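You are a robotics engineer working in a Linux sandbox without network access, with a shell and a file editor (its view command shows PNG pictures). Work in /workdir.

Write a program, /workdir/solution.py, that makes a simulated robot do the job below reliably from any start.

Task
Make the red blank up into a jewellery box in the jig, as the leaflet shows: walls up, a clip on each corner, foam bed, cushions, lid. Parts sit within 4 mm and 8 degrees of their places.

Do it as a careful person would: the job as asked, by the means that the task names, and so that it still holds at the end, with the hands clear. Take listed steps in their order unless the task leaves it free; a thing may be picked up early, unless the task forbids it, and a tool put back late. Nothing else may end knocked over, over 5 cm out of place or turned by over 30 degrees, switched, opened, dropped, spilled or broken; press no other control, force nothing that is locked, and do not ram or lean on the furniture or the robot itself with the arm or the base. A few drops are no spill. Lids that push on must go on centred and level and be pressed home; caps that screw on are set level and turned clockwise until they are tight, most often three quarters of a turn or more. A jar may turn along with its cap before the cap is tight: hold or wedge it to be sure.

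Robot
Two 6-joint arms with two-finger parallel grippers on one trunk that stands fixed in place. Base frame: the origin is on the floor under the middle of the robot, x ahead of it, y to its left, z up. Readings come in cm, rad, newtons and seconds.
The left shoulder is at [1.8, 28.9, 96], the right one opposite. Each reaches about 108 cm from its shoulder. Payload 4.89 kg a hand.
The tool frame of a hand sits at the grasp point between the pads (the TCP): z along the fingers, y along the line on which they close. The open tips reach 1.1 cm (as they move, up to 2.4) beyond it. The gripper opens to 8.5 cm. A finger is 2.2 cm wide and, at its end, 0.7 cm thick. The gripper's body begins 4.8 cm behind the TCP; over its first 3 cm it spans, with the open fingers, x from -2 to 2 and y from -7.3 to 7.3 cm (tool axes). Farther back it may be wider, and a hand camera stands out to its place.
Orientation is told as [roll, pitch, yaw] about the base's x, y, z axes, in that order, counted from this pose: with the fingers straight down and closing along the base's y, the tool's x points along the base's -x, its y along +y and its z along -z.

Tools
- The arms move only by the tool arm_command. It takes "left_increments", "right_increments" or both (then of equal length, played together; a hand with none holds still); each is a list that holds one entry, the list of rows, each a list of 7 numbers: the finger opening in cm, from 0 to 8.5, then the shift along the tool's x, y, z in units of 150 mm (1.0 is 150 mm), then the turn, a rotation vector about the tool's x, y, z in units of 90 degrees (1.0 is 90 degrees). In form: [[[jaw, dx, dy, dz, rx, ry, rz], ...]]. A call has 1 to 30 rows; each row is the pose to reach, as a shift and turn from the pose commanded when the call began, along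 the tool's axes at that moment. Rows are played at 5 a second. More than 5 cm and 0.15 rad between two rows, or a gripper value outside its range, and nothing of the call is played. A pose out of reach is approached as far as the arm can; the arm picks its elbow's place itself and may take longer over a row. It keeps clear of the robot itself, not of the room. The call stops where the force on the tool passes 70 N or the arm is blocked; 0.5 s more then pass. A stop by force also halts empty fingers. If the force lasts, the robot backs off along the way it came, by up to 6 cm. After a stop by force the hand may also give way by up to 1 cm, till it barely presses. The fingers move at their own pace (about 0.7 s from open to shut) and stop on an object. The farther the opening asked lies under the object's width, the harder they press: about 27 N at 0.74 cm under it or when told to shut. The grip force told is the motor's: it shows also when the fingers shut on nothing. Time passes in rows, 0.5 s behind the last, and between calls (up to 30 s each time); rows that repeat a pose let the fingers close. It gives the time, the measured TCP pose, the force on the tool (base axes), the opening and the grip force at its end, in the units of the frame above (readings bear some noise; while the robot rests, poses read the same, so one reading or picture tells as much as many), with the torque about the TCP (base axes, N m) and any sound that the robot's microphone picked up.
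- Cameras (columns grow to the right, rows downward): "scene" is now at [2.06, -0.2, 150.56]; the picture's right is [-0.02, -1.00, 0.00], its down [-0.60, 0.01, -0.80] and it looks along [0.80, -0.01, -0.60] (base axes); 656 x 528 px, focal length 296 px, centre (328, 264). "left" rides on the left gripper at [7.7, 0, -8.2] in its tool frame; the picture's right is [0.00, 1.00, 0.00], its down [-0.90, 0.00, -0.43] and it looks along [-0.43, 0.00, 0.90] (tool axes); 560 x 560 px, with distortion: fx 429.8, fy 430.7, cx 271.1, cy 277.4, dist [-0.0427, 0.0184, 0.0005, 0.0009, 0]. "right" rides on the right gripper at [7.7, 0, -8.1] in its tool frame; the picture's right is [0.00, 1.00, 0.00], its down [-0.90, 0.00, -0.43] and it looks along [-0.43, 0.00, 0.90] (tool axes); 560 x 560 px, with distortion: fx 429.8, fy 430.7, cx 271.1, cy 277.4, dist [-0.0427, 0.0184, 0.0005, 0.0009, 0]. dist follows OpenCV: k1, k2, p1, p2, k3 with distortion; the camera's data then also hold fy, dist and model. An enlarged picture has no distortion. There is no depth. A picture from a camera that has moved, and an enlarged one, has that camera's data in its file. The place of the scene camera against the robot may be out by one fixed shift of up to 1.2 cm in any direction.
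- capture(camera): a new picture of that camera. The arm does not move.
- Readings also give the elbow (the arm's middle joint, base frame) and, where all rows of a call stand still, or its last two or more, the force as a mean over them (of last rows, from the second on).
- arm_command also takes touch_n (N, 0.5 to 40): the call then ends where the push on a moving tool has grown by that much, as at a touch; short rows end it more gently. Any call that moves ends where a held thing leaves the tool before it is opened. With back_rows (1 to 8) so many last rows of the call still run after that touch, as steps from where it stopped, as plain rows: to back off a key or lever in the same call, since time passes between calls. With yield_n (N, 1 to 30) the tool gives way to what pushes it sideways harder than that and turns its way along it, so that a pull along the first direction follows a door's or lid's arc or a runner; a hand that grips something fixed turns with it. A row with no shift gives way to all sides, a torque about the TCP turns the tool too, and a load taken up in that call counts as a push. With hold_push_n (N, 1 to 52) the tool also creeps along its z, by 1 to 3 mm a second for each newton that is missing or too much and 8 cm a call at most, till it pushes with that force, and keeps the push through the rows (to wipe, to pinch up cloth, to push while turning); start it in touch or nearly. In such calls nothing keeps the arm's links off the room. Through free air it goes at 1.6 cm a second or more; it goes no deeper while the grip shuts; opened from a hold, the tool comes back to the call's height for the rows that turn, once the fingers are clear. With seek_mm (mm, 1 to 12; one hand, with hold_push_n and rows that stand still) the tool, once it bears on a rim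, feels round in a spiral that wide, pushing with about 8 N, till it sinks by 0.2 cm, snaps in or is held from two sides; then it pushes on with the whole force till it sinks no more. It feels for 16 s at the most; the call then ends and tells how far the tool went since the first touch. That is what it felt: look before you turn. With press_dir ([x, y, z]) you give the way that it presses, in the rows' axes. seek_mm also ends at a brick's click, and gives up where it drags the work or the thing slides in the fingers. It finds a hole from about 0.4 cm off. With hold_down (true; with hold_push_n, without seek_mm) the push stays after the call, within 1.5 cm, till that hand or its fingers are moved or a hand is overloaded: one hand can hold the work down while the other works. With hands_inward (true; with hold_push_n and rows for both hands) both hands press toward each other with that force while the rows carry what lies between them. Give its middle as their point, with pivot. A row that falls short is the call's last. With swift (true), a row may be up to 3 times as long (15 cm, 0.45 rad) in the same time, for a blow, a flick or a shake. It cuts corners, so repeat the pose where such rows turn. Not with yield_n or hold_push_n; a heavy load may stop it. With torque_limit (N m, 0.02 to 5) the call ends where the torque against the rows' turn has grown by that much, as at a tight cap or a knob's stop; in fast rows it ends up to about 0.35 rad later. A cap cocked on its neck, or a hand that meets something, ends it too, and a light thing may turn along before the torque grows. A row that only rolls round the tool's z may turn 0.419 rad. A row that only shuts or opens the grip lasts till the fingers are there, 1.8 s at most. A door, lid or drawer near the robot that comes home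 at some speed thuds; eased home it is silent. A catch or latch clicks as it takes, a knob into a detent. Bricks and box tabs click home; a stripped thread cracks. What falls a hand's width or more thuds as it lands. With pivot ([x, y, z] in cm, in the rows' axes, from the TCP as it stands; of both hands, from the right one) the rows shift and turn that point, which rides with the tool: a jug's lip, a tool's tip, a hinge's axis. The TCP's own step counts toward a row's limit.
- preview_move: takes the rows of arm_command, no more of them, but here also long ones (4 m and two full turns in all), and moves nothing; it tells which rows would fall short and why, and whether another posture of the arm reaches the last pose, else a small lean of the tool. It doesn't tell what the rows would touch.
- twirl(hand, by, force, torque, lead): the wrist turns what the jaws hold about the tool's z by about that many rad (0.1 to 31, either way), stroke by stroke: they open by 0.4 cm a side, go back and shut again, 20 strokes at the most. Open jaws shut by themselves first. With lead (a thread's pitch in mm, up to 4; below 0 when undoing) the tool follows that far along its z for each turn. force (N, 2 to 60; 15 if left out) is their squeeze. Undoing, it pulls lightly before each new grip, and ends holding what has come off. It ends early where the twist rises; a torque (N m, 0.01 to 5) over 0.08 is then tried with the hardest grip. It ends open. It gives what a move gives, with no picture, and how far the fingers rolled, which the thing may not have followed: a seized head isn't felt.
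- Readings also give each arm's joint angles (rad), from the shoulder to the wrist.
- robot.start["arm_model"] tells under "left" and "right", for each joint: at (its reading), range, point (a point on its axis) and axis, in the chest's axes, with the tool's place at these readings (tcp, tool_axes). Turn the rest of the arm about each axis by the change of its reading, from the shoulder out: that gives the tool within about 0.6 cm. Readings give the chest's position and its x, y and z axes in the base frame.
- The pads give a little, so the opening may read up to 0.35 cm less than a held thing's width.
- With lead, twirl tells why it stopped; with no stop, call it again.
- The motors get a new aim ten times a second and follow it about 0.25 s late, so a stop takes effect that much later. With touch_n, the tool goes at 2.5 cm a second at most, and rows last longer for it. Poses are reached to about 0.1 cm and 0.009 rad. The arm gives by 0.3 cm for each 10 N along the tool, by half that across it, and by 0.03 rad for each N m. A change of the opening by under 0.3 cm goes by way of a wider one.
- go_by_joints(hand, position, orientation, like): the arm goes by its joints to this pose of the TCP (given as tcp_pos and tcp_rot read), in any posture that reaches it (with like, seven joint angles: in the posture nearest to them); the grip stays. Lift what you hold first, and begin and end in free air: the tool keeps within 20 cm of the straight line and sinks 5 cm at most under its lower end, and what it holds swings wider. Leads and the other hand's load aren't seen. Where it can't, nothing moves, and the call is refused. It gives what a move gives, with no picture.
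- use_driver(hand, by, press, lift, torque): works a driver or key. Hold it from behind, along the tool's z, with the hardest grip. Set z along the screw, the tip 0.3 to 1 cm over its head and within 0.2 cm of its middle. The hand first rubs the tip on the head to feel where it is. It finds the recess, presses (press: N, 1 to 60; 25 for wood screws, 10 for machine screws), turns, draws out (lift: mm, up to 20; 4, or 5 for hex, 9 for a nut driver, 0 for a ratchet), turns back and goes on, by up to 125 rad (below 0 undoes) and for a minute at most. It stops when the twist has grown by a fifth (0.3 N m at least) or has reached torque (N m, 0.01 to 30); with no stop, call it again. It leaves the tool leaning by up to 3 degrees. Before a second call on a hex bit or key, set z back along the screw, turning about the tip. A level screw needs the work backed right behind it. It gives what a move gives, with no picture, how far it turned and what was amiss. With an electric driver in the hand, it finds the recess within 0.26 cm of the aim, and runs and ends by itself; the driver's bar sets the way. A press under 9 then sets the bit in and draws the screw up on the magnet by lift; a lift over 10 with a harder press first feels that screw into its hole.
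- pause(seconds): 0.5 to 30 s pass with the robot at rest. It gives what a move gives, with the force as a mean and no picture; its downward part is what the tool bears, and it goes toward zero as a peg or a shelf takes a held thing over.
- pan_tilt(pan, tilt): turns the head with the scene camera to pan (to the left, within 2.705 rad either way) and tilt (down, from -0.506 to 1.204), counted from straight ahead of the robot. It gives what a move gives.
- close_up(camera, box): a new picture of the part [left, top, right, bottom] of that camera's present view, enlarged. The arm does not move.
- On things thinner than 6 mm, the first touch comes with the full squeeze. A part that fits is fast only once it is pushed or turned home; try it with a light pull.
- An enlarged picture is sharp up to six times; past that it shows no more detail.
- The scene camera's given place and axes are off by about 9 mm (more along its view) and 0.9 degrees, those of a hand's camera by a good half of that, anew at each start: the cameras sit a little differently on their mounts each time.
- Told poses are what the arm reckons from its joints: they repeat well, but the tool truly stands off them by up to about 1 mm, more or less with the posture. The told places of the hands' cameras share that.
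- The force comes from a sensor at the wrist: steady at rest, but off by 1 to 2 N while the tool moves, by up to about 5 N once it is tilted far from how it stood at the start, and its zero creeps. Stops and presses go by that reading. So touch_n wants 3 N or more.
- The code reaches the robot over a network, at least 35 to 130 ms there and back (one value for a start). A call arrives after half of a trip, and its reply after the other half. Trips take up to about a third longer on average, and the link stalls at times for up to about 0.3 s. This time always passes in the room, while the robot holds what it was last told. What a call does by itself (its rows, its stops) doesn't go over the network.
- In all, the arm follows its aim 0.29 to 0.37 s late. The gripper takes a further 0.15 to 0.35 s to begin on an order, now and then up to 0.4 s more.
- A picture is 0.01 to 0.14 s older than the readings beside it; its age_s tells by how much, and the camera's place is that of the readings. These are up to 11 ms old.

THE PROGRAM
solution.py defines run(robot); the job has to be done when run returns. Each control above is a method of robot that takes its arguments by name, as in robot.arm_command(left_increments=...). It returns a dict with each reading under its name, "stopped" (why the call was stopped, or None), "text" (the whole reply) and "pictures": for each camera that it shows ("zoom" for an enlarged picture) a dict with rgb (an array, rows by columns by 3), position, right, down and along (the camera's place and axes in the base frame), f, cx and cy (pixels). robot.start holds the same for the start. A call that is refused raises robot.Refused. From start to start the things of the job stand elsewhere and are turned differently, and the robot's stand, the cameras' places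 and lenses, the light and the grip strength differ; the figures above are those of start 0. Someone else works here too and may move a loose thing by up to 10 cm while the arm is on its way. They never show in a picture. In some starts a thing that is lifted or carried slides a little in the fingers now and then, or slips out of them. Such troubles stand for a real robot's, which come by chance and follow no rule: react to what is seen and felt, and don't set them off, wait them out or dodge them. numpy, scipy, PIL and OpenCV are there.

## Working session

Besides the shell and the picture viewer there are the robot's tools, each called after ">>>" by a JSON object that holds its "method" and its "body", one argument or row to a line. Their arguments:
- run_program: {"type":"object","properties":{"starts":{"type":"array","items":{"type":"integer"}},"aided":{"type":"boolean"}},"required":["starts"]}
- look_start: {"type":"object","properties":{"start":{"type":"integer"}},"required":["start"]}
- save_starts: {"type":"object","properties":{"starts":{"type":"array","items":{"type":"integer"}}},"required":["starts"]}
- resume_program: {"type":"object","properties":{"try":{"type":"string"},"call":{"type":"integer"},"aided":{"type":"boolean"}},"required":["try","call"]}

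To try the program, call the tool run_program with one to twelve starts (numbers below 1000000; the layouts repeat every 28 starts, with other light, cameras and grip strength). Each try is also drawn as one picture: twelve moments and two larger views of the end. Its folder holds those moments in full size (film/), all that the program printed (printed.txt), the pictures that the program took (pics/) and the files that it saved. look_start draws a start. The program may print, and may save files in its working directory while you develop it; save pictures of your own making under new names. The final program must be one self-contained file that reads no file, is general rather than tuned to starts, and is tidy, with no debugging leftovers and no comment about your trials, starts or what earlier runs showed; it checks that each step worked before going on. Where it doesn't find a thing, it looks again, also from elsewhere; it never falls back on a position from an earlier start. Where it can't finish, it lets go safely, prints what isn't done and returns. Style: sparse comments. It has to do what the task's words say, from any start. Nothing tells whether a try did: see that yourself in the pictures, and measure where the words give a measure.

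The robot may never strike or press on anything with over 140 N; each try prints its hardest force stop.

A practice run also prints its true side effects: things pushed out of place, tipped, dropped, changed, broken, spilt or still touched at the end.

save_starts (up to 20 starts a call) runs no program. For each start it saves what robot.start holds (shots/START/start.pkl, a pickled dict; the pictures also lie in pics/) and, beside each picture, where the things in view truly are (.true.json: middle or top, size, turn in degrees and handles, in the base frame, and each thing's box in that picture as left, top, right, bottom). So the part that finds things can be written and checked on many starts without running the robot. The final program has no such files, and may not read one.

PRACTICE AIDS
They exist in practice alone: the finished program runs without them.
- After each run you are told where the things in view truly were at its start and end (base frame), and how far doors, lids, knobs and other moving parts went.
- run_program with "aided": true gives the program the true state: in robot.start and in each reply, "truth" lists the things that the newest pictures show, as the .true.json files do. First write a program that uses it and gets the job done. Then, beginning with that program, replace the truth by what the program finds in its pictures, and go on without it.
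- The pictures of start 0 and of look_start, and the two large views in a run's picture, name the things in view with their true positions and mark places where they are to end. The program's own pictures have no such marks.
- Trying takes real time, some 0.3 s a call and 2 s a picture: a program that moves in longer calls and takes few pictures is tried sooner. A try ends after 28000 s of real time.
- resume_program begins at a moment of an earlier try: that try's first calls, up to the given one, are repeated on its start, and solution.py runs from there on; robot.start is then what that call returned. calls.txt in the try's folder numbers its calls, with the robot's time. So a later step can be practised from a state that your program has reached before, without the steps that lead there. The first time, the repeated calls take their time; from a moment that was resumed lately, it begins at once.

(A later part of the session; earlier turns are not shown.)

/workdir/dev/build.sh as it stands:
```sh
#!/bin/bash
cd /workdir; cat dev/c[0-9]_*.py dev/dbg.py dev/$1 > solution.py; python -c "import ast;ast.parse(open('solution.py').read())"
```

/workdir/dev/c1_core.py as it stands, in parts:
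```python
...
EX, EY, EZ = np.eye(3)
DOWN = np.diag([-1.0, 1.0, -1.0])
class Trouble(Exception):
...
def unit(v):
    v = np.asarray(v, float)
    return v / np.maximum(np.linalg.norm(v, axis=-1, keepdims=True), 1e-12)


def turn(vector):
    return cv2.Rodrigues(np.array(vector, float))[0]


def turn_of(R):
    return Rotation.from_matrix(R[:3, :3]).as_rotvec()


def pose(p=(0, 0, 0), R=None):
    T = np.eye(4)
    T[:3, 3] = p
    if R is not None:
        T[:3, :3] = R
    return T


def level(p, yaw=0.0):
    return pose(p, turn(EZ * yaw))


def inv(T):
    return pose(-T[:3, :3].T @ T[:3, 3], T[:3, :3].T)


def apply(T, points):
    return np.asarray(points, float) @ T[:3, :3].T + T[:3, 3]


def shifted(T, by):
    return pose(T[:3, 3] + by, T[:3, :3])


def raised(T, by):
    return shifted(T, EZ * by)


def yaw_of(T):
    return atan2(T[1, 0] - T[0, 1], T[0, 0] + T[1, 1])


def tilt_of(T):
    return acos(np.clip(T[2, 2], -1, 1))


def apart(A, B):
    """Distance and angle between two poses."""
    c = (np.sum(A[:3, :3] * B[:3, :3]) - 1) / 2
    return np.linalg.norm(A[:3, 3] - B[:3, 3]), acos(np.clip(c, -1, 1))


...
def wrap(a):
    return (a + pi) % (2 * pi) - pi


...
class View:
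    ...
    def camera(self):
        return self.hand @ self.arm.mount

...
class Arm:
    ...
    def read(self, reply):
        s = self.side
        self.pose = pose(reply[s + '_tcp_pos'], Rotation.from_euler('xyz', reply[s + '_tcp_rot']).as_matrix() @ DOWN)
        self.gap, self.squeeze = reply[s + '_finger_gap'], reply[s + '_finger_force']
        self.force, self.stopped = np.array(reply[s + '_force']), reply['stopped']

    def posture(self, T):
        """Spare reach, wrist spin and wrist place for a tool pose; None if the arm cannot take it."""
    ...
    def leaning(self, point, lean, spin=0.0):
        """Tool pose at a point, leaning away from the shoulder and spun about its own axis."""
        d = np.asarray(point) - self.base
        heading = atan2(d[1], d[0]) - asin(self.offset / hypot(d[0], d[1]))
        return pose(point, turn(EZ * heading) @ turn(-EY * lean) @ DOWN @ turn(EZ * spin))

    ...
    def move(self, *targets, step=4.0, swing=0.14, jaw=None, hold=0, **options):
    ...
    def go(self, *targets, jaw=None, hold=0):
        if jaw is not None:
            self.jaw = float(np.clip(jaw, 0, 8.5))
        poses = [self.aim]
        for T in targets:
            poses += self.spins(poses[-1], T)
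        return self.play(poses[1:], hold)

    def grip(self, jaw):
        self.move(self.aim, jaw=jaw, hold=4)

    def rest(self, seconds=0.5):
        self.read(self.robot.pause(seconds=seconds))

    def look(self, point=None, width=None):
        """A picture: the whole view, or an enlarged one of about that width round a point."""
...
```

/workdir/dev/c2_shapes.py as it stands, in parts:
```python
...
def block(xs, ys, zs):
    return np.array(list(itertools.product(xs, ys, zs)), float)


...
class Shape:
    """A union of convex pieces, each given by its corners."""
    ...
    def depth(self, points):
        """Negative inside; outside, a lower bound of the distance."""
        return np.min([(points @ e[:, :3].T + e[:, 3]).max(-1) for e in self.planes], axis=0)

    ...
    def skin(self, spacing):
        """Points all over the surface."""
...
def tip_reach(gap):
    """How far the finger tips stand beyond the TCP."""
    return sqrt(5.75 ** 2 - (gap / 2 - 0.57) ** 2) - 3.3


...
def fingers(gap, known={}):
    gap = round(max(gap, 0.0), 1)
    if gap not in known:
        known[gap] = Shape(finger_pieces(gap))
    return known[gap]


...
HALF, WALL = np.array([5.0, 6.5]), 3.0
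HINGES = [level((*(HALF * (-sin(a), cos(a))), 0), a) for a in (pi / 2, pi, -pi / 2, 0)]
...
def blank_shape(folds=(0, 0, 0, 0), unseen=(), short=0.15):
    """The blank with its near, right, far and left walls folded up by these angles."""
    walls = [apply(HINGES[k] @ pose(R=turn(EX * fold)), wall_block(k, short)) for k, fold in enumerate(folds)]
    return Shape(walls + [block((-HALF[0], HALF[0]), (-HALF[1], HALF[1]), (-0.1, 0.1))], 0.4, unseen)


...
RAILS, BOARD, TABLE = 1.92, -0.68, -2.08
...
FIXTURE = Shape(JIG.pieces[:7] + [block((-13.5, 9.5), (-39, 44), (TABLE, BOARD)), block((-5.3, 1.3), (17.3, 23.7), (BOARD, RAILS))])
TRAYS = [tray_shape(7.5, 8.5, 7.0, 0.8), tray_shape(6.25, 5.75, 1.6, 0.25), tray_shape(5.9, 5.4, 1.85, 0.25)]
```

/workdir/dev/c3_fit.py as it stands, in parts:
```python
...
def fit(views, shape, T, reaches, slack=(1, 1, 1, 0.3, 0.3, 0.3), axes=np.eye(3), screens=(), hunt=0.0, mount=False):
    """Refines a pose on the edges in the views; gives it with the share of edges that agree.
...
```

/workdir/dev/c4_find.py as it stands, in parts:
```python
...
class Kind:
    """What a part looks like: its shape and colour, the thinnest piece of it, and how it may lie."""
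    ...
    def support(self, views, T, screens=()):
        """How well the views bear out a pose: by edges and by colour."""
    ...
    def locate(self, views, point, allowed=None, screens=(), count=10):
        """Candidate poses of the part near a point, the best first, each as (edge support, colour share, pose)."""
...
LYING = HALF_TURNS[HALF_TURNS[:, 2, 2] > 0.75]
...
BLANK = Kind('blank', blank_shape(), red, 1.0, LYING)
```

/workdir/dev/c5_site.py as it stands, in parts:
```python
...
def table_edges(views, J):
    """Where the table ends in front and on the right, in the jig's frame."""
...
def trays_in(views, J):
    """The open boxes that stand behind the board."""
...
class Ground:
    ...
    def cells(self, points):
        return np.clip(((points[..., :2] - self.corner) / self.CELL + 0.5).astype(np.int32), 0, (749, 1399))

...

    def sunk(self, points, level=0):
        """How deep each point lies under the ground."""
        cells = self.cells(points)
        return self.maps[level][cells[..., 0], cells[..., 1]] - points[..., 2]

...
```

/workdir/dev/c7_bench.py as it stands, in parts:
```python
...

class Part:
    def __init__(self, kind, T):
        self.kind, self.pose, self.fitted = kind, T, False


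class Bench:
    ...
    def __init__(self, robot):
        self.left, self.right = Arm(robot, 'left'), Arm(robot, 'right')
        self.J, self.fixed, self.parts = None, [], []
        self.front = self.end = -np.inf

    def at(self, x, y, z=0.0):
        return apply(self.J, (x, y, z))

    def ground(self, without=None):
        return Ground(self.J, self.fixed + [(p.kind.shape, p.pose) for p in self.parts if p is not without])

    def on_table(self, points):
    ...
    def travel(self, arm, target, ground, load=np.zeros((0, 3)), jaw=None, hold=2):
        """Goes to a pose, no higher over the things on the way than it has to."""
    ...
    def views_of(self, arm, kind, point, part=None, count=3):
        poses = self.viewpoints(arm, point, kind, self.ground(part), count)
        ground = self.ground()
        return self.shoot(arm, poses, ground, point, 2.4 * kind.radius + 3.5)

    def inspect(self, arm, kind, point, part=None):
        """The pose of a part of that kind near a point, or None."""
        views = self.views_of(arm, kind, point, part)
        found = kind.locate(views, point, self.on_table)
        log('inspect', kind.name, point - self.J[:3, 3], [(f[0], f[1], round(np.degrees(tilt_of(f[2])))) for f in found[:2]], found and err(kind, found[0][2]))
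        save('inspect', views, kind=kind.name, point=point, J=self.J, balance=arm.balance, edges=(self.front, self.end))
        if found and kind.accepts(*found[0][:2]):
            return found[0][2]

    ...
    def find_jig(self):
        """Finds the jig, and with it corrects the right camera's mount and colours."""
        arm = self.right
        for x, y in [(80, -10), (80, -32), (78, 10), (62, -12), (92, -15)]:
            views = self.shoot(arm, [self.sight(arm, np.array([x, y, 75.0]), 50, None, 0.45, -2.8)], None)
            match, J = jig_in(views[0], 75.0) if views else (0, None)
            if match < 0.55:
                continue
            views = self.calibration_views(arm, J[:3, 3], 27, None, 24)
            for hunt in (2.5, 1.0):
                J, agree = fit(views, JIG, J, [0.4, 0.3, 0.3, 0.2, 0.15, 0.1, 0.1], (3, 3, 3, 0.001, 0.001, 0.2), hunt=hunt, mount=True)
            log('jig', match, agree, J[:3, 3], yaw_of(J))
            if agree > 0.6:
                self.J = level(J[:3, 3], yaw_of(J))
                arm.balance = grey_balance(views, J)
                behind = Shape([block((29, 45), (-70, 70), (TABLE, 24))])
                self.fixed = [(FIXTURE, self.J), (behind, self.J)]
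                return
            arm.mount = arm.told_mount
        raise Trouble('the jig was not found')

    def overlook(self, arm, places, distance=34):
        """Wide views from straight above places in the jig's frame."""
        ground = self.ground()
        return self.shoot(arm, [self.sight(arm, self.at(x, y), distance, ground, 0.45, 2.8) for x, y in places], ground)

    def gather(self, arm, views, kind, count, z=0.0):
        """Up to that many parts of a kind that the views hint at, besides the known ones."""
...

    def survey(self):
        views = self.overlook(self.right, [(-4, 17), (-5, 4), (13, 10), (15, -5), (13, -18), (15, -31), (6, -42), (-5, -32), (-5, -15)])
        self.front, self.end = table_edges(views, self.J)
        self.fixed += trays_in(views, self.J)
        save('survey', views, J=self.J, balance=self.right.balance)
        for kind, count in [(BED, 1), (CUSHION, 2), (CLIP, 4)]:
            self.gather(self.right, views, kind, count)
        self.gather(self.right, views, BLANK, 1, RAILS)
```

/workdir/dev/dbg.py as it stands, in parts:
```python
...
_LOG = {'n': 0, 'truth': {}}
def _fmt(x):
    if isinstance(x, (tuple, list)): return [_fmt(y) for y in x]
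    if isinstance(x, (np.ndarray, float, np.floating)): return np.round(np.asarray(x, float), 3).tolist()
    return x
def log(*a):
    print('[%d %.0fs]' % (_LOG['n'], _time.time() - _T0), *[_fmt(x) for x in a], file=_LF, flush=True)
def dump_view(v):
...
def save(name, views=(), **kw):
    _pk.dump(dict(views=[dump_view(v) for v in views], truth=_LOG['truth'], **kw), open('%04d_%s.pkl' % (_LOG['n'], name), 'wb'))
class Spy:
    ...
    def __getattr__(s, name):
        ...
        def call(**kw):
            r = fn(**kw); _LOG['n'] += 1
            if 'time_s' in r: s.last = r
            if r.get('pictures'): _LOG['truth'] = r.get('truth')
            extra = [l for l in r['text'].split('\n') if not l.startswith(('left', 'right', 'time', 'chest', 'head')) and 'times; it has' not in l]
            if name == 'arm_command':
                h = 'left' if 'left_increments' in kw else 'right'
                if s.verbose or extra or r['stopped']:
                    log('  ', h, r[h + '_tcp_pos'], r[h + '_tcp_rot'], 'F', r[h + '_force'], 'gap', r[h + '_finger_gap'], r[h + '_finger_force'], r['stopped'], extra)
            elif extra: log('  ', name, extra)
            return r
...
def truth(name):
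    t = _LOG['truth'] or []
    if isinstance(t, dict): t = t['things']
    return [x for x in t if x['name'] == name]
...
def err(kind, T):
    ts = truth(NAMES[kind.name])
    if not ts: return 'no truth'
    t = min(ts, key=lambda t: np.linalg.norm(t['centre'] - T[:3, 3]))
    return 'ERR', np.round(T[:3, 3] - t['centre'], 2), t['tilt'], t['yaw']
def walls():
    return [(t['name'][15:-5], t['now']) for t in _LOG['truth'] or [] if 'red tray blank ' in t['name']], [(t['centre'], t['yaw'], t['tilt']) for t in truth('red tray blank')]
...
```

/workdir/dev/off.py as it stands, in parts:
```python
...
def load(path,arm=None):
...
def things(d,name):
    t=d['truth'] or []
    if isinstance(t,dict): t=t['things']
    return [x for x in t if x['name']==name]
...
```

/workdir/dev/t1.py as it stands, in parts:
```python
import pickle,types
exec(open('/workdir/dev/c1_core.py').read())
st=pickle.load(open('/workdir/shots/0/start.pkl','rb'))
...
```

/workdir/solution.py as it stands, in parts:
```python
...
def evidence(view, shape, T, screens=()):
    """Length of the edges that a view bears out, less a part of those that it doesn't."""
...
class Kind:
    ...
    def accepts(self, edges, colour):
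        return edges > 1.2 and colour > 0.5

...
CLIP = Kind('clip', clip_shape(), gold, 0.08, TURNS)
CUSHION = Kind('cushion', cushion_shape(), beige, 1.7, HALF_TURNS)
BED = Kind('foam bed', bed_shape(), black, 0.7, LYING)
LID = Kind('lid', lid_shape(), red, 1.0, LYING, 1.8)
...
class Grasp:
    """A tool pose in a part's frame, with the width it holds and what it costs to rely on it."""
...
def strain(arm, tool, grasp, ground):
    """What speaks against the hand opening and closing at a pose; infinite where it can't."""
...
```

```bash
cd /workdir/dev; head -3 ../runs/015_start13/calls.txt; tail -2 ../runs/015_start13/calls.txt; cat > t17.py <<'E'
from off import *
K=Kind('blank', blank_shape(unseen=(0,)), red, 1.0, LYING)
for s in (1,8,13):
    d=load(glob.glob(f'/workdir/runs/011_start{s}/*_laid.pkl')[0]); vs=d['views']; vs[0].arm.balance=d['balance']; J=d['J']
    t=time.time()
    f=BLANK.locate(vs,J[:3,3]+EZ*2)
    print(s,things(d,'red tray blank'),time.time()-t)
    for e,c,T in f[:3]: print('  ',round(e,2),round(c,2),T[:3,3],np.degrees(turn_of(T)))
    T=level(f[0][2][:3,3],yaw_of(f[0][2]))
    T=fit(vs,K.shape,T,[0.5,0.3,0.2,0.1],(1,1,0.3,0.02,0.02,0.1))[0]; print('  ->',T[:3,3],np.degrees(turn_of(T)),K.support(vs,T))
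E
python t17.py
```

```text
1 2.5 s arm_command
2 8.4 s arm_command
3 8.4 s close_up
171 261.1 s arm_command
172 261.1 s close_up
1 [{'name': 'red tray blank', 'centre': [87.2, -20.4, 77.1], 'size': [13.0, 10.0, 0.2], 'yaw': -82.0, 'tilt': 0, 'foot_top_z': [77.0, 77.2]}] 0.689349889755249
   3.14 0.97 [ 87.116 -20.368  77.361] [-0.801  2.44   8.28 ]
   -1.08 0.91 [ 88.128 -20.699  77.163] [ -7.821   9.484 -90.443]
   -1.15 0.91 [ 88.122 -20.665  77.144] [ 8.781  8.38  88.4  ]
  -> [ 87.084 -20.376  77.089] [0.124 0.114 8.253] (np.float64(3.2375920982055715), np.float64(0.9653488270083557))
8 [{'name': 'red tray blank', 'centre': [84.9, -10.0, 77.1], 'size': [13.0, 10.0, 0.2], 'yaw': -74.0, 'tilt': 0, 'foot_top_z': [77.0, 77.2]}] 0.6756026744842529
   3.04 0.97 [ 85.007 -10.042  77.353] [-1.238  3.074 15.123]
   -1.08 0.92 [84.844 -9.947 77.119] [-2.733 -0.737  6.654]
   -1.21 0.91 [ 85.64  -10.167  77.293] [ -5.793  13.014 -57.825]
  -> [ 84.946 -10.059  77.018] [-0.115  0.019 15.103] (np.float64(3.390852067041448), np.float64(0.9677039049767712))
13 [{'name': 'red tray blank', 'centre': [81.5, -1.4, 77.1], 'size': [13.0, 10.0, 0.2], 'yaw': -89.0, 'tilt': 0, 'foot_top_z': [77.0, 77.2]}] 0.6172957420349121
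   3.23 0.97 [81.675 -1.509 77.3  ] [0.179 2.585 1.112]
   -0.74 0.93 [81.145 -1.342 76.595] [  1.741 -12.323  -7.928]
   -1.05 0.92 [81.768 -1.432 76.944] [-3.17   0.305 -9.263]
  -> [81.638 -1.5   77.023] [ 0.217 -0.107  1.109] (np.float64(3.1878110998518685), np.float64(0.9771445533980527))
```

```bash
cd /workdir/dev; python - <<'E'
s=open('c1_core.py').read()
s=s.replace("""        self.force, self.stopped = np.array(reply[s + '_force']), reply['stopped']
""","""        self.force, self.torque = np.array(reply[s + '_force']), np.array(reply[s + '_wrist_torque'])
        self.stopped = reply['stopped']
""")
s=s.replace("self.gap, self.squeeze = reply[s + '_finger_gap'], reply[s + '_finger_force']","self.gap = reply[s + '_finger_gap']")
s=s.replace("""    def rest(self, seconds=0.5):
        self.read(self.robot.pause(seconds=seconds))
""","""    def rest(self):
        self.move(self.aim, hold=2)

    def holds(self, width):
        return max(width - 0.55, 0.1) < self.gap < width + 0.3
""")
open('c1_core.py','w').write(s)
s=open('c5_site.py').read()
s=s.replace("""    def sunk(self, points, level=0):""","""    def room(self, points):
        \"\"\"How far the ground stays level with the points all round each of them.\"\"\"
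        flat = (abs(self.maps[0] - points[0, 2]) < 0.15).astype(np.uint8)
        return cv2.distanceTransform(flat, cv2.DIST_L2, 5)[tuple(self.cells(points).T)] * self.CELL

    def sunk(self, points, level=0):""")
open('c5_site.py','w').write(s)
s=open('c7_bench.py').read()
s=s.replace("self.kind, self.pose, self.fitted = kind, T, False","self.kind, self.shape, self.pose, self.fitted = kind, kind.shape, T, False")
s=s.replace("""[(p.kind.shape, p.pose) for p in self.parts if p is not without])
""","""[(p.shape, p.pose) for p in self.parts if p is not without])

    def screens(self, point, without=None):
        \"\"\"The things that may hide a place from a camera.\"\"\"
        solids = self.fixed[2:] + [(p.shape, p.pose) for p in self.parts if p is not without]
        near = [(shape, T) for shape, T in solids if shape.depth(apply(inv(T), point)) < 9]
        return [(FIXTURE, self.J, -0.15)] + [(shape, T, -0.05) for shape, T in near]
""")
s=s.replace("found = kind.locate(views, point, self.on_table)","found = kind.locate(views, point, self.on_table, self.screens(point, part))")
a=s.index("    def survey(self):")
s=s[:a]+'''    def survey(self):
        views = self.overlook(self.right, SWEEP)
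        self.front, self.end = table_edges(views, self.J)
        self.fixed += trays_in(views, self.J)
        save('survey', views, J=self.J, balance=self.right.balance)
        for kind, count, z in [(BED, 1, 0), (CUSHION, 2, 0), (CLIP, 4, 0), (BLANK, 1, RAILS)]:
            self.gather(self.right, views, kind, count, z)

    def search(self, arm, kind, near=None):
        """A part of that kind that is not known yet: looks round a place first, then everywhere."""
        rounds = [(arm, SWEEP if arm is self.right else LEFT_SWEEP, distance) for distance in (34, 27)]
        if near is not None:
            x, y, _ = apply(inv(self.J), near)
            rounds.insert(0, (arm, [(x, y + 6), (x, y - 6)], 36))
        for eye, places, distance in rounds:
            found = self.gather(eye, self.overlook(eye, places, distance), kind, 1, 0.7)
            if found:
                return found[0]
        raise Trouble(f'a {kind.name} was not found')

    def renew(self, arm, part):
        """Looks where a part is now."""
        others = [p.pose[:3, 3] for p in self.parts if p.kind is part.kind and p is not part]
        T = self.inspect(arm, part.kind, part.pose[:3, 3], part)
        if T is None or any(np.linalg.norm(T[:3, 3] - q) < 0.5 * part.kind.radius for q in others):
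            self.parts.remove(part)
            T = self.search(arm, part.kind, part.pose[:3, 3]).pose
            self.parts[-1] = part
        part.pose = T

    def take(self, arm, part, grasp, sure):
        """Grips a part, unless it is no longer there; tells whether the fingers hold it."""
        kind, tool = part.kind, part.pose @ grasp.tool
        back = shifted(tool, -6 * tool[:3, 2])
        self.travel(arm, back, self.ground(), jaw=grasp.opening)
        views, screens = [arm.look(part.pose[:3, 3], 2.4 * kind.radius + 1.5)], self.screens(part.pose[:3, 3], part)
        T = fit(views, kind.shape, part.pose, [0.25, 0.15, 0.1], (0.03, 0.03, 0.01, 0.003, 0.003, 0.02), screens=screens)[0]
        support = kind.support(views, T, screens)
        log('take', kind.name, support, T[:3, 3] - part.pose[:3, 3], err(kind, T))
        save('take', views, kind=kind.name, T=part.pose, J=self.J, balance=arm.balance)
        if kind.accepts(*support):
            tool = T @ grasp.tool
        elif not sure:
            return False
        arm.move(shifted(tool, -3 * tool[:3, 2]), step=1.5, hold=1)
        arm.move(tool, step=0.6, hold=2, touch_n=6)
        if apart(arm.pose, tool)[0] < 0.35:
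            arm.grip(grasp.width - 0.8)
            log('gripped', grasp.width, arm.gap, arm.force)
            if arm.holds(grasp.width):
                return True
        self.release(arm, grasp)
        return False

    def release(self, arm, grasp):
        arm.grip(grasp.opening)
        arm.move(shifted(arm.aim, -4 * arm.aim[:3, 2]), step=1.2)

    def in_hand(self, arm, kind, held):
        """The pose of a part in the hand, where it can only have slid and turned between the pads."""
        view, found = arm.look(apply(arm.pose, held[:3, 3]), 2.4 * kind.radius + 0.5), []
        pad = pose(EZ * (tip_reach(arm.gap) - 0.5))
        for angle, hunt in [(0, 0), (0, 0.7), (0.2, 0.7), (-0.2, 0.7), (0.45, 0.7), (-0.45, 0.7)]:
            T = arm.pose @ pad @ pose(R=turn(EY * angle)) @ inv(pad) @ held
            T = fit([view], kind.shape, T, [0.3, 0.2, 0.12, 0.08, 0.06], (0.3, 0.01, 0.3, 0.003, 0.15, 0.003), arm.pose[:3, :3], hunt=hunt)[0]
            found.append((evidence(view, kind.shape, T) / kind.radius - 0.5 * abs(angle) - 0.2 * hunt, T))
        edges, T = max(found, key=lambda f: f[0])
        log('in hand', kind.name, [f[0] for f in found], (inv(arm.pose) @ T)[:3, 3] - held[:3, 3], turn_of(inv(arm.pose) @ T @ inv(held)), err(kind, T))
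        save('hand', [view], kind=kind.name, held=held, T=T, J=self.J, balance=arm.balance)
        return inv(arm.pose) @ T if edges > 0.4 else None

    def carry(self, arm, part, grasp, target):
        """Takes a gripped part to a pose; gives its pose in the hand then, or None if it is not seen there."""
        held = inv(grasp.tool)
        self.travel(arm, target @ grasp.tool, self.ground(part), apply(held, part.kind.skin[::3]))
        part.pose = arm.pose @ held
        return self.in_hand(arm, part.kind, held) if arm.holds(grasp.width) else None

    def set_down(self, arm, part, grasp, target):
        held = self.carry(arm, part, grasp, raised(target, 1.3))
        if arm.holds(grasp.width):
            if held is not None and arm.posture(target @ inv(held)):
                arm.move(raised(target, 1.3) @ inv(held), step=1)
            arm.move(raised(arm.aim, -1.3 if held is not None else -2), step=0.4, hold=1, touch_n=4)
            part.pose = target
        self.release(arm, grasp)

    def stages(self, arm, part, rests):
        """Targets for laying a part down on a free stretch of the board, in each of the given ways."""
        points = apply(self.J, block(np.arange(-11, 8), np.arange(-36, 40), (BOARD,)))
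        worth = (np.minimum(self.ground(part).room(points) - part.kind.radius, 4.5)
                 - 0.1 * abs(np.linalg.norm((points - arm.base)[:, :2], axis=1) - 72))
        targets = []
        for _ in range(2):
            spot = points[worth.argmax()]
            worth[np.linalg.norm(points - spot, axis=1) < 9] -= 10
            for (cost, R), yaw in itertools.product(rests, np.arange(12) * pi / 6):
                targets.append((cost, pose(spot - EZ * (part.kind.shape.corners @ R[2]).min(), turn(EZ * yaw) @ R), False))
        return targets

    def pointing(self, arm, point, spin=0.0):
        """The most upright pose that puts the lowest edge of the shut finger tips on a point."""
        for lean in np.arange(0.03, 0.8, 0.05):
            T = arm.leaning(point, lean, spin)
            edge = -np.sign(T[2, :2].round(3)) * (1.1, 0.7)
            T = shifted(T, -T[:3, :3] @ (*edge, tip_reach(0)))
            if all(posture and posture[0] > 1.5 for posture in map(arm.posture, (T, raised(T, 4)))):
                return T
        raise Trouble('the box is out of reach')

    def press(self, arm, point, force, depth, pull=(0, 0)):
        """Presses on a point with shut fingers, up to a force or a depth; gives how far down they got.

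        Sideways the fingers give way, but for a pull that is a share of the push.
        """
        T = self.pointing(arm, point)
        self.travel(arm, raised(T, 1.5), self.ground(), jaw=0, hold=3)
        zero, push = arm.force, np.zeros(3)
        arm.move(T, step=0.6, hold=1)
        for _ in range(int(2 * depth + force / 5) + 3):
            aside = np.clip(0.025 * (push[:2] + np.multiply(pull, push[2])), -0.3, 0.3) * (push[2] > 4)
            arm.move(shifted(arm.aim, (*aside, -min(0.45, 0.03 * force))), hold=2)
            push, sunk = arm.force - zero, T[2, 3] - arm.pose[2, 3]
            if push[2] > force or sunk > depth or arm.stopped:
                break
        log('press', apply(inv(self.J), point), push, sunk)
        arm.move(shifted(arm.pose, -1.5 * T[:3, 2]), step=1.0)
        return sunk
'''
s=s.replace("class Part:","""SWEEP = [(-4, 17), (-5, 4), (13, 10), (15, -5), (13, -18), (15, -31), (6, -42), (-5, -32), (-5, -15)]
LEFT_SWEEP = [(0, 42), (-4, 26), (12, 32), (8, 54), (-8, 52)]


class Part:""")
open('c7_bench.py','w').write(s)
E
cat > c8_job.py <<'E'


# ---------------------------------------------------------------- the job

FLOOR = 0.32
BOX = blank_shape((1.53,) * 4)
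PINCH = Grasp(np.eye(3), EZ, 0.2, 0, 1.1)


def pinch(hinge, along, side, pitch):
    """Tool pose that holds a wall near its crease, bent up by the pitch."""
    z, y = np.array([0, -cos(pitch), -sin(pitch)]), side * np.array([0, -sin(pitch), cos(pitch)])
    return hinge @ pose(EX * along - z * (0.6 + tip_reach(0.2)), np.column_stack([np.cross(y, z), y, z]))


def nearest_half_turn(T, yaw):
    return T @ level((0, 0, 0), pi * round(wrap(yaw - yaw_of(T)) / pi))


class Job(Bench):
    def loose(self, arm, kind):
        return [p for p in self.parts if p.kind is kind and not p.fitted] or [self.search(arm, kind)]

    def carry_blank(self, blank, folds):
        """Pinches a wall beside the rails and lays the blank on them."""
        arm, ground, options = self.right, self.ground(blank), []
        for k, end, side, half in itertools.product(range(4), (1, -1), (1, -1), (0, pi)):
            along, target = end * (HALF[1 - k % 2] - 1.45), self.J @ level((0, 0, RAILS + 0.1), half)
            best = [min((strain(arm, pinch(T @ HINGES[k], along, side, t), PINCH, ground) + t, t) for t in (0.44, 0.56, 0.7, 0.84))
                    for T in (blank.pose, target)]
            options.append((best[0][0] + best[1][0] + apart(blank.pose, target)[1], k, along, side, best[0][1], best[1][1], target))
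        cost, k, along, side, first, last, target = min(options, key=lambda option: option[0])
        log('pinch', cost, k, along, side, first, last)
        if cost == np.inf:
            raise Trouble('the blank is out of reach')
        hinge, most = blank.pose @ HINGES[k], min((last + 0.09) / 0.57, 1.05)
        tool = pinch(hinge, along, side, first)
        back = shifted(tool, hinge[:3, :3] @ turn(EX * folds[k]) @ EY * 3.5)
        self.travel(arm, back, self.ground(), jaw=PINCH.opening)
        if arm.move(tool, step=0.8, hold=2, touch_n=8):
            arm.grip(0)
        if not arm.holds(PINCH.width):
            arm.move(back, step=1.5, jaw=PINCH.opening)
            return
        # The wall springs back: bent this far, it carries the base about level.
        folds[k] = max(folds[k], 0.57 * most - 0.09)
        arm.move(pinch(hinge, along, side, most), swing=0.1, hold=1)
        arm.move(raised(pinch(hinge, along, side, last), 0.8), step=1, swing=0.1)
        load = apply(inv(pinch(pose(), along, side, last)) @ pose(R=turn(EX * (last - folds[k]))) @ inv(HINGES[k]), BLANK.skin[::7])
        log('lifted', walls(arm))
        tool = pinch(target @ HINGES[k], along, side, last)
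        if self.travel(arm, raised(tool, 1.5), ground, load):
            log('over', walls(arm))
            arm.move(raised(tool, 0.05), step=0.5, hold=2, touch_n=6)
        blank.pose = level((*(arm.pose @ inv(tool) @ target)[:2, 3], target[2, 3]), yaw_of(target))
        blank.shape = blank_shape(folds, unseen=np.flatnonzero(folds))
        arm.grip(1.6)
        arm.move(shifted(arm.aim, -3 * arm.aim[:3, 2]), step=1)

    def slide_blank(self, blank, target):
        """Slides the blank along the rails under the tips of the open fingers."""
        arm, top = self.right, raised(blank.pose, 0.1)
        for lean, half in itertools.product(np.arange(0, 0.6, 0.08), (0, pi)):
            R = turn(EZ * half) @ turn(-EY * lean * cos(half + yaw_of(target))) @ DOWN @ turn(EZ * yaw_of(target))
            R = target[:3, :3].T @ self.J[:3, :3] @ turn(-EY * lean) @ DOWN @ turn(EZ * half)
            tool = pose(EZ * 1.1 * sin(lean) - R[:, 2] * tip_reach(8.5), R)
            if all(arm.posture(raised(T @ tool, 3)) for T in (top, target)):
                break
        self.travel(arm, raised(top @ tool, 1.2), self.ground(), jaw=8.5)
        arm.move(raised(top @ tool, -0.4), step=0.5, hold=2)
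        pressed = arm.pose
        arm.move(target @ inv(blank.pose) @ arm.aim, step=0.2, swing=0.04, hold=3)
        log('slid', arm.force, (inv(target @ inv(blank.pose) @ pressed) @ arm.pose)[:3, 3])
        arm.move(raised(arm.aim, 2), step=0.7)
        blank.pose = target

    def lay_blank(self, blank):
        arm, folds = self.right, np.zeros(4)
        for attempt in range(9):
            if attempt:
                yaw = yaw_of(blank.pose)
                self.renew(arm, blank)
                blank.pose = nearest_half_turn(blank.pose, yaw)
            if tilt_of(blank.pose) < 0.1:
                blank.pose = level(blank.pose[:3, 3], yaw_of(blank.pose))
                blank.pose = fit(self.views, blank.shape, blank.pose, [0.5, 0.3, 0.2, 0.1], (1, 1, 0.3, 0.005, 0.005, 0.1))[0]
            target = nearest_half_turn(self.J @ level((0, 0, RAILS + 0.1)), yaw_of(blank.pose))
            off, angle = apart(blank.pose, target)
            log('blank', (inv(self.J) @ blank.pose)[:3, 3], off, angle, walls(arm))
            if off < 0.3 and angle < 0.035:
                return
            if off < 2.5 and angle < 0.45:
                self.slide_blank(blank, level((*target[:2, 3], blank.pose[2, 3]), yaw_of(target)))
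            else:
                self.carry_blank(blank, folds)
        raise Trouble('the blank does not lie square on the jig')

    def raise_walls(self):
        """Presses the blank home, corner by corner: all four walls at once would jam on the rails."""
        arm = self.right
        blank = self.loose(arm, BLANK)[0]
        self.lay_blank(blank)
        checkpoint(self, 'laid')
        blank.shape, blank.pose = BOX, self.J @ level((0, 0, FLOOR - 0.1))
        self.press(arm, self.at(0, 0, RAILS + 0.2), 30, 0.8)
        for x, y in [(2.6, -3.9), (2.6, 3.9), (-2.6, 3.9), (-2.6, -3.9)]:
            for s in (1, -1):
                self.press(arm, self.at(s * x, s * y, RAILS), 52, RAILS - 0.85, -0.2 * s * unit((x, y)))
                log(walls(arm))
            if self.press(arm, self.at(0, 0, RAILS), 52, RAILS - FLOOR - 0.1) < RAILS - FLOOR - 0.15:
                continue
            self.press(arm, self.at(0, 0, FLOOR + 0.2), 20, 1)
            views = self.views_of(arm, BLANK, self.at(0, 0, 2), blank)
            T, agree = fit(views, BOX, blank.pose, [0.4, 0.3, 0.2], screens=[(FIXTURE, self.J, -0.05)])
            log('box', agree, (inv(self.J) @ T)[:3, 3], turn_of(T), walls(arm))
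            save('box', views, J=self.J, balance=arm.balance)
            if agree > 0.25 and apart(T, blank.pose)[0] < 0.35:
                blank.fitted = True
                return
        raise Trouble('the walls did not go up')
E
sed -i '/R = turn(EZ \* half) @ turn(-EY \* lean \* cos/d' c8_job.py
python - <<'E'
s=open('c7_bench.py').read()
s=s.replace("""        views = self.views_of(arm, kind, point, part)
        found""","""        views = self.views = self.views_of(arm, kind, point, part)
        found""")
s=s.replace("self.J, self.fixed, self.parts = None, [], []","self.J, self.fixed, self.parts, self.views = None, [], [], []")
open('c7_bench.py','w').write(s)
s=open('dbg.py').read()
s=s[:s.index('def walls():')]+'''def walls(arm=None):
    if arm is not None and _LOG['truth']: arm.look()
    return sorted((t['name'][15:-5], t['now']) for t in _LOG['truth'] or [] if 'red tray blank ' in t['name']), [(t['centre'], t['yaw'], t['tilt']) for t in truth('red tray blank')]
def checkpoint(b, name='state'):
    arms = {a.side: dict(mount=a.mount, balance=a.balance, aim=a.aim, jaw=a.jaw) for a in (b.left, b.right)}
    trays = [(TRAYS.index(s), T) for s, T in b.fixed if s in TRAYS]
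    parts = [(p.kind.name, p.pose, p.fitted) for p in b.parts]
    r = b.right.robot
    _pk.dump(dict(arms=arms, J=b.J, trays=trays, parts=parts, edges=(b.front, b.end), start=dict(r.start), last={k: v for k, v in r.last.items() if k != 'pictures'}, n=_LOG['n']),
             open('%04d_%s.ckp' % (_LOG['n'], name), 'wb'))
def restore(robot, path):
    d = _pk.load(open(path, 'rb')); robot.start = d['start']; robot.last = d['last']; _LOG['n'] = d['n']
    b = Job(robot); b.J = d['J']; b.front, b.end = d['edges']
    for a in (b.left, b.right):
        a.read(d['last']); a.__dict__.update(d['arms'][a.side])
    b.fixed = [(FIXTURE, b.J), (BEHIND, b.J)] + [(TRAYS[k], T) for k, T in d['trays']]
    for name, T, fitted in d['parts']:
        p = Part({k.name: k for k in (CLIP, CUSHION, BED, LID, BLANK)}[name], T); p.fitted = fitted; b.parts.append(p)
        if name == 'blank' and fitted: p.shape = BOX
    return b
'''
s=s.replace("    return x\ndef log","    return x\ndef log").replace("*[_fmt(x) for x in a], file=_LF","*[str(_fmt(x)).replace(',', '').replace(\"'\", '') for x in a], file=_LF")
s=s.replace("""r[h + '_finger_force'], r['stopped'], extra)""","""r[h + '_finger_force'], (r['stopped'] or '')[:95], [l[:160] for l in extra if not l.startswith('stop')])""")
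s=s.replace("if s.verbose or extra or r['stopped']:","if s.verbose or [l for l in extra if not l.startswith('stop')] or r['stopped']:")
open('dbg.py','w').write(s)
s=open('c7_bench.py').read()
s=s.replace("""                behind = Shape([block((29, 45), (-70, 70), (TABLE, 24))])
                self.fixed = [(FIXTURE, self.J), (behind, self.J)]""","""                self.fixed = [(FIXTURE, self.J), (BEHIND, self.J)]""")
open('c7_bench.py','w').write(s)
s=open('c2_shapes.py').read()
s=s.replace("TRAYS = [","BEHIND = Shape([block((29, 45), (-70, 70), (TABLE, 24))])\nTRAYS = [")
open('c2_shapes.py','w').write(s)
E
cat > e_3.py <<'E'
def run(robot):
    robot = Spy(robot)
    b = Job(robot); L, R = b.left, b.right
    L.go(L.leaning([50, 48, 105], 0.2))
    b.find_jig(); b.survey()
    checkpoint(b, 'survey')
    b.raise_walls()
    checkpoint(b, 'walls')
E
./build.sh e_3.py; python -c "
import os; os.chdir('/tmp'); exec(open('/workdir/solution.py').read())"
```

```text
(no output)
```

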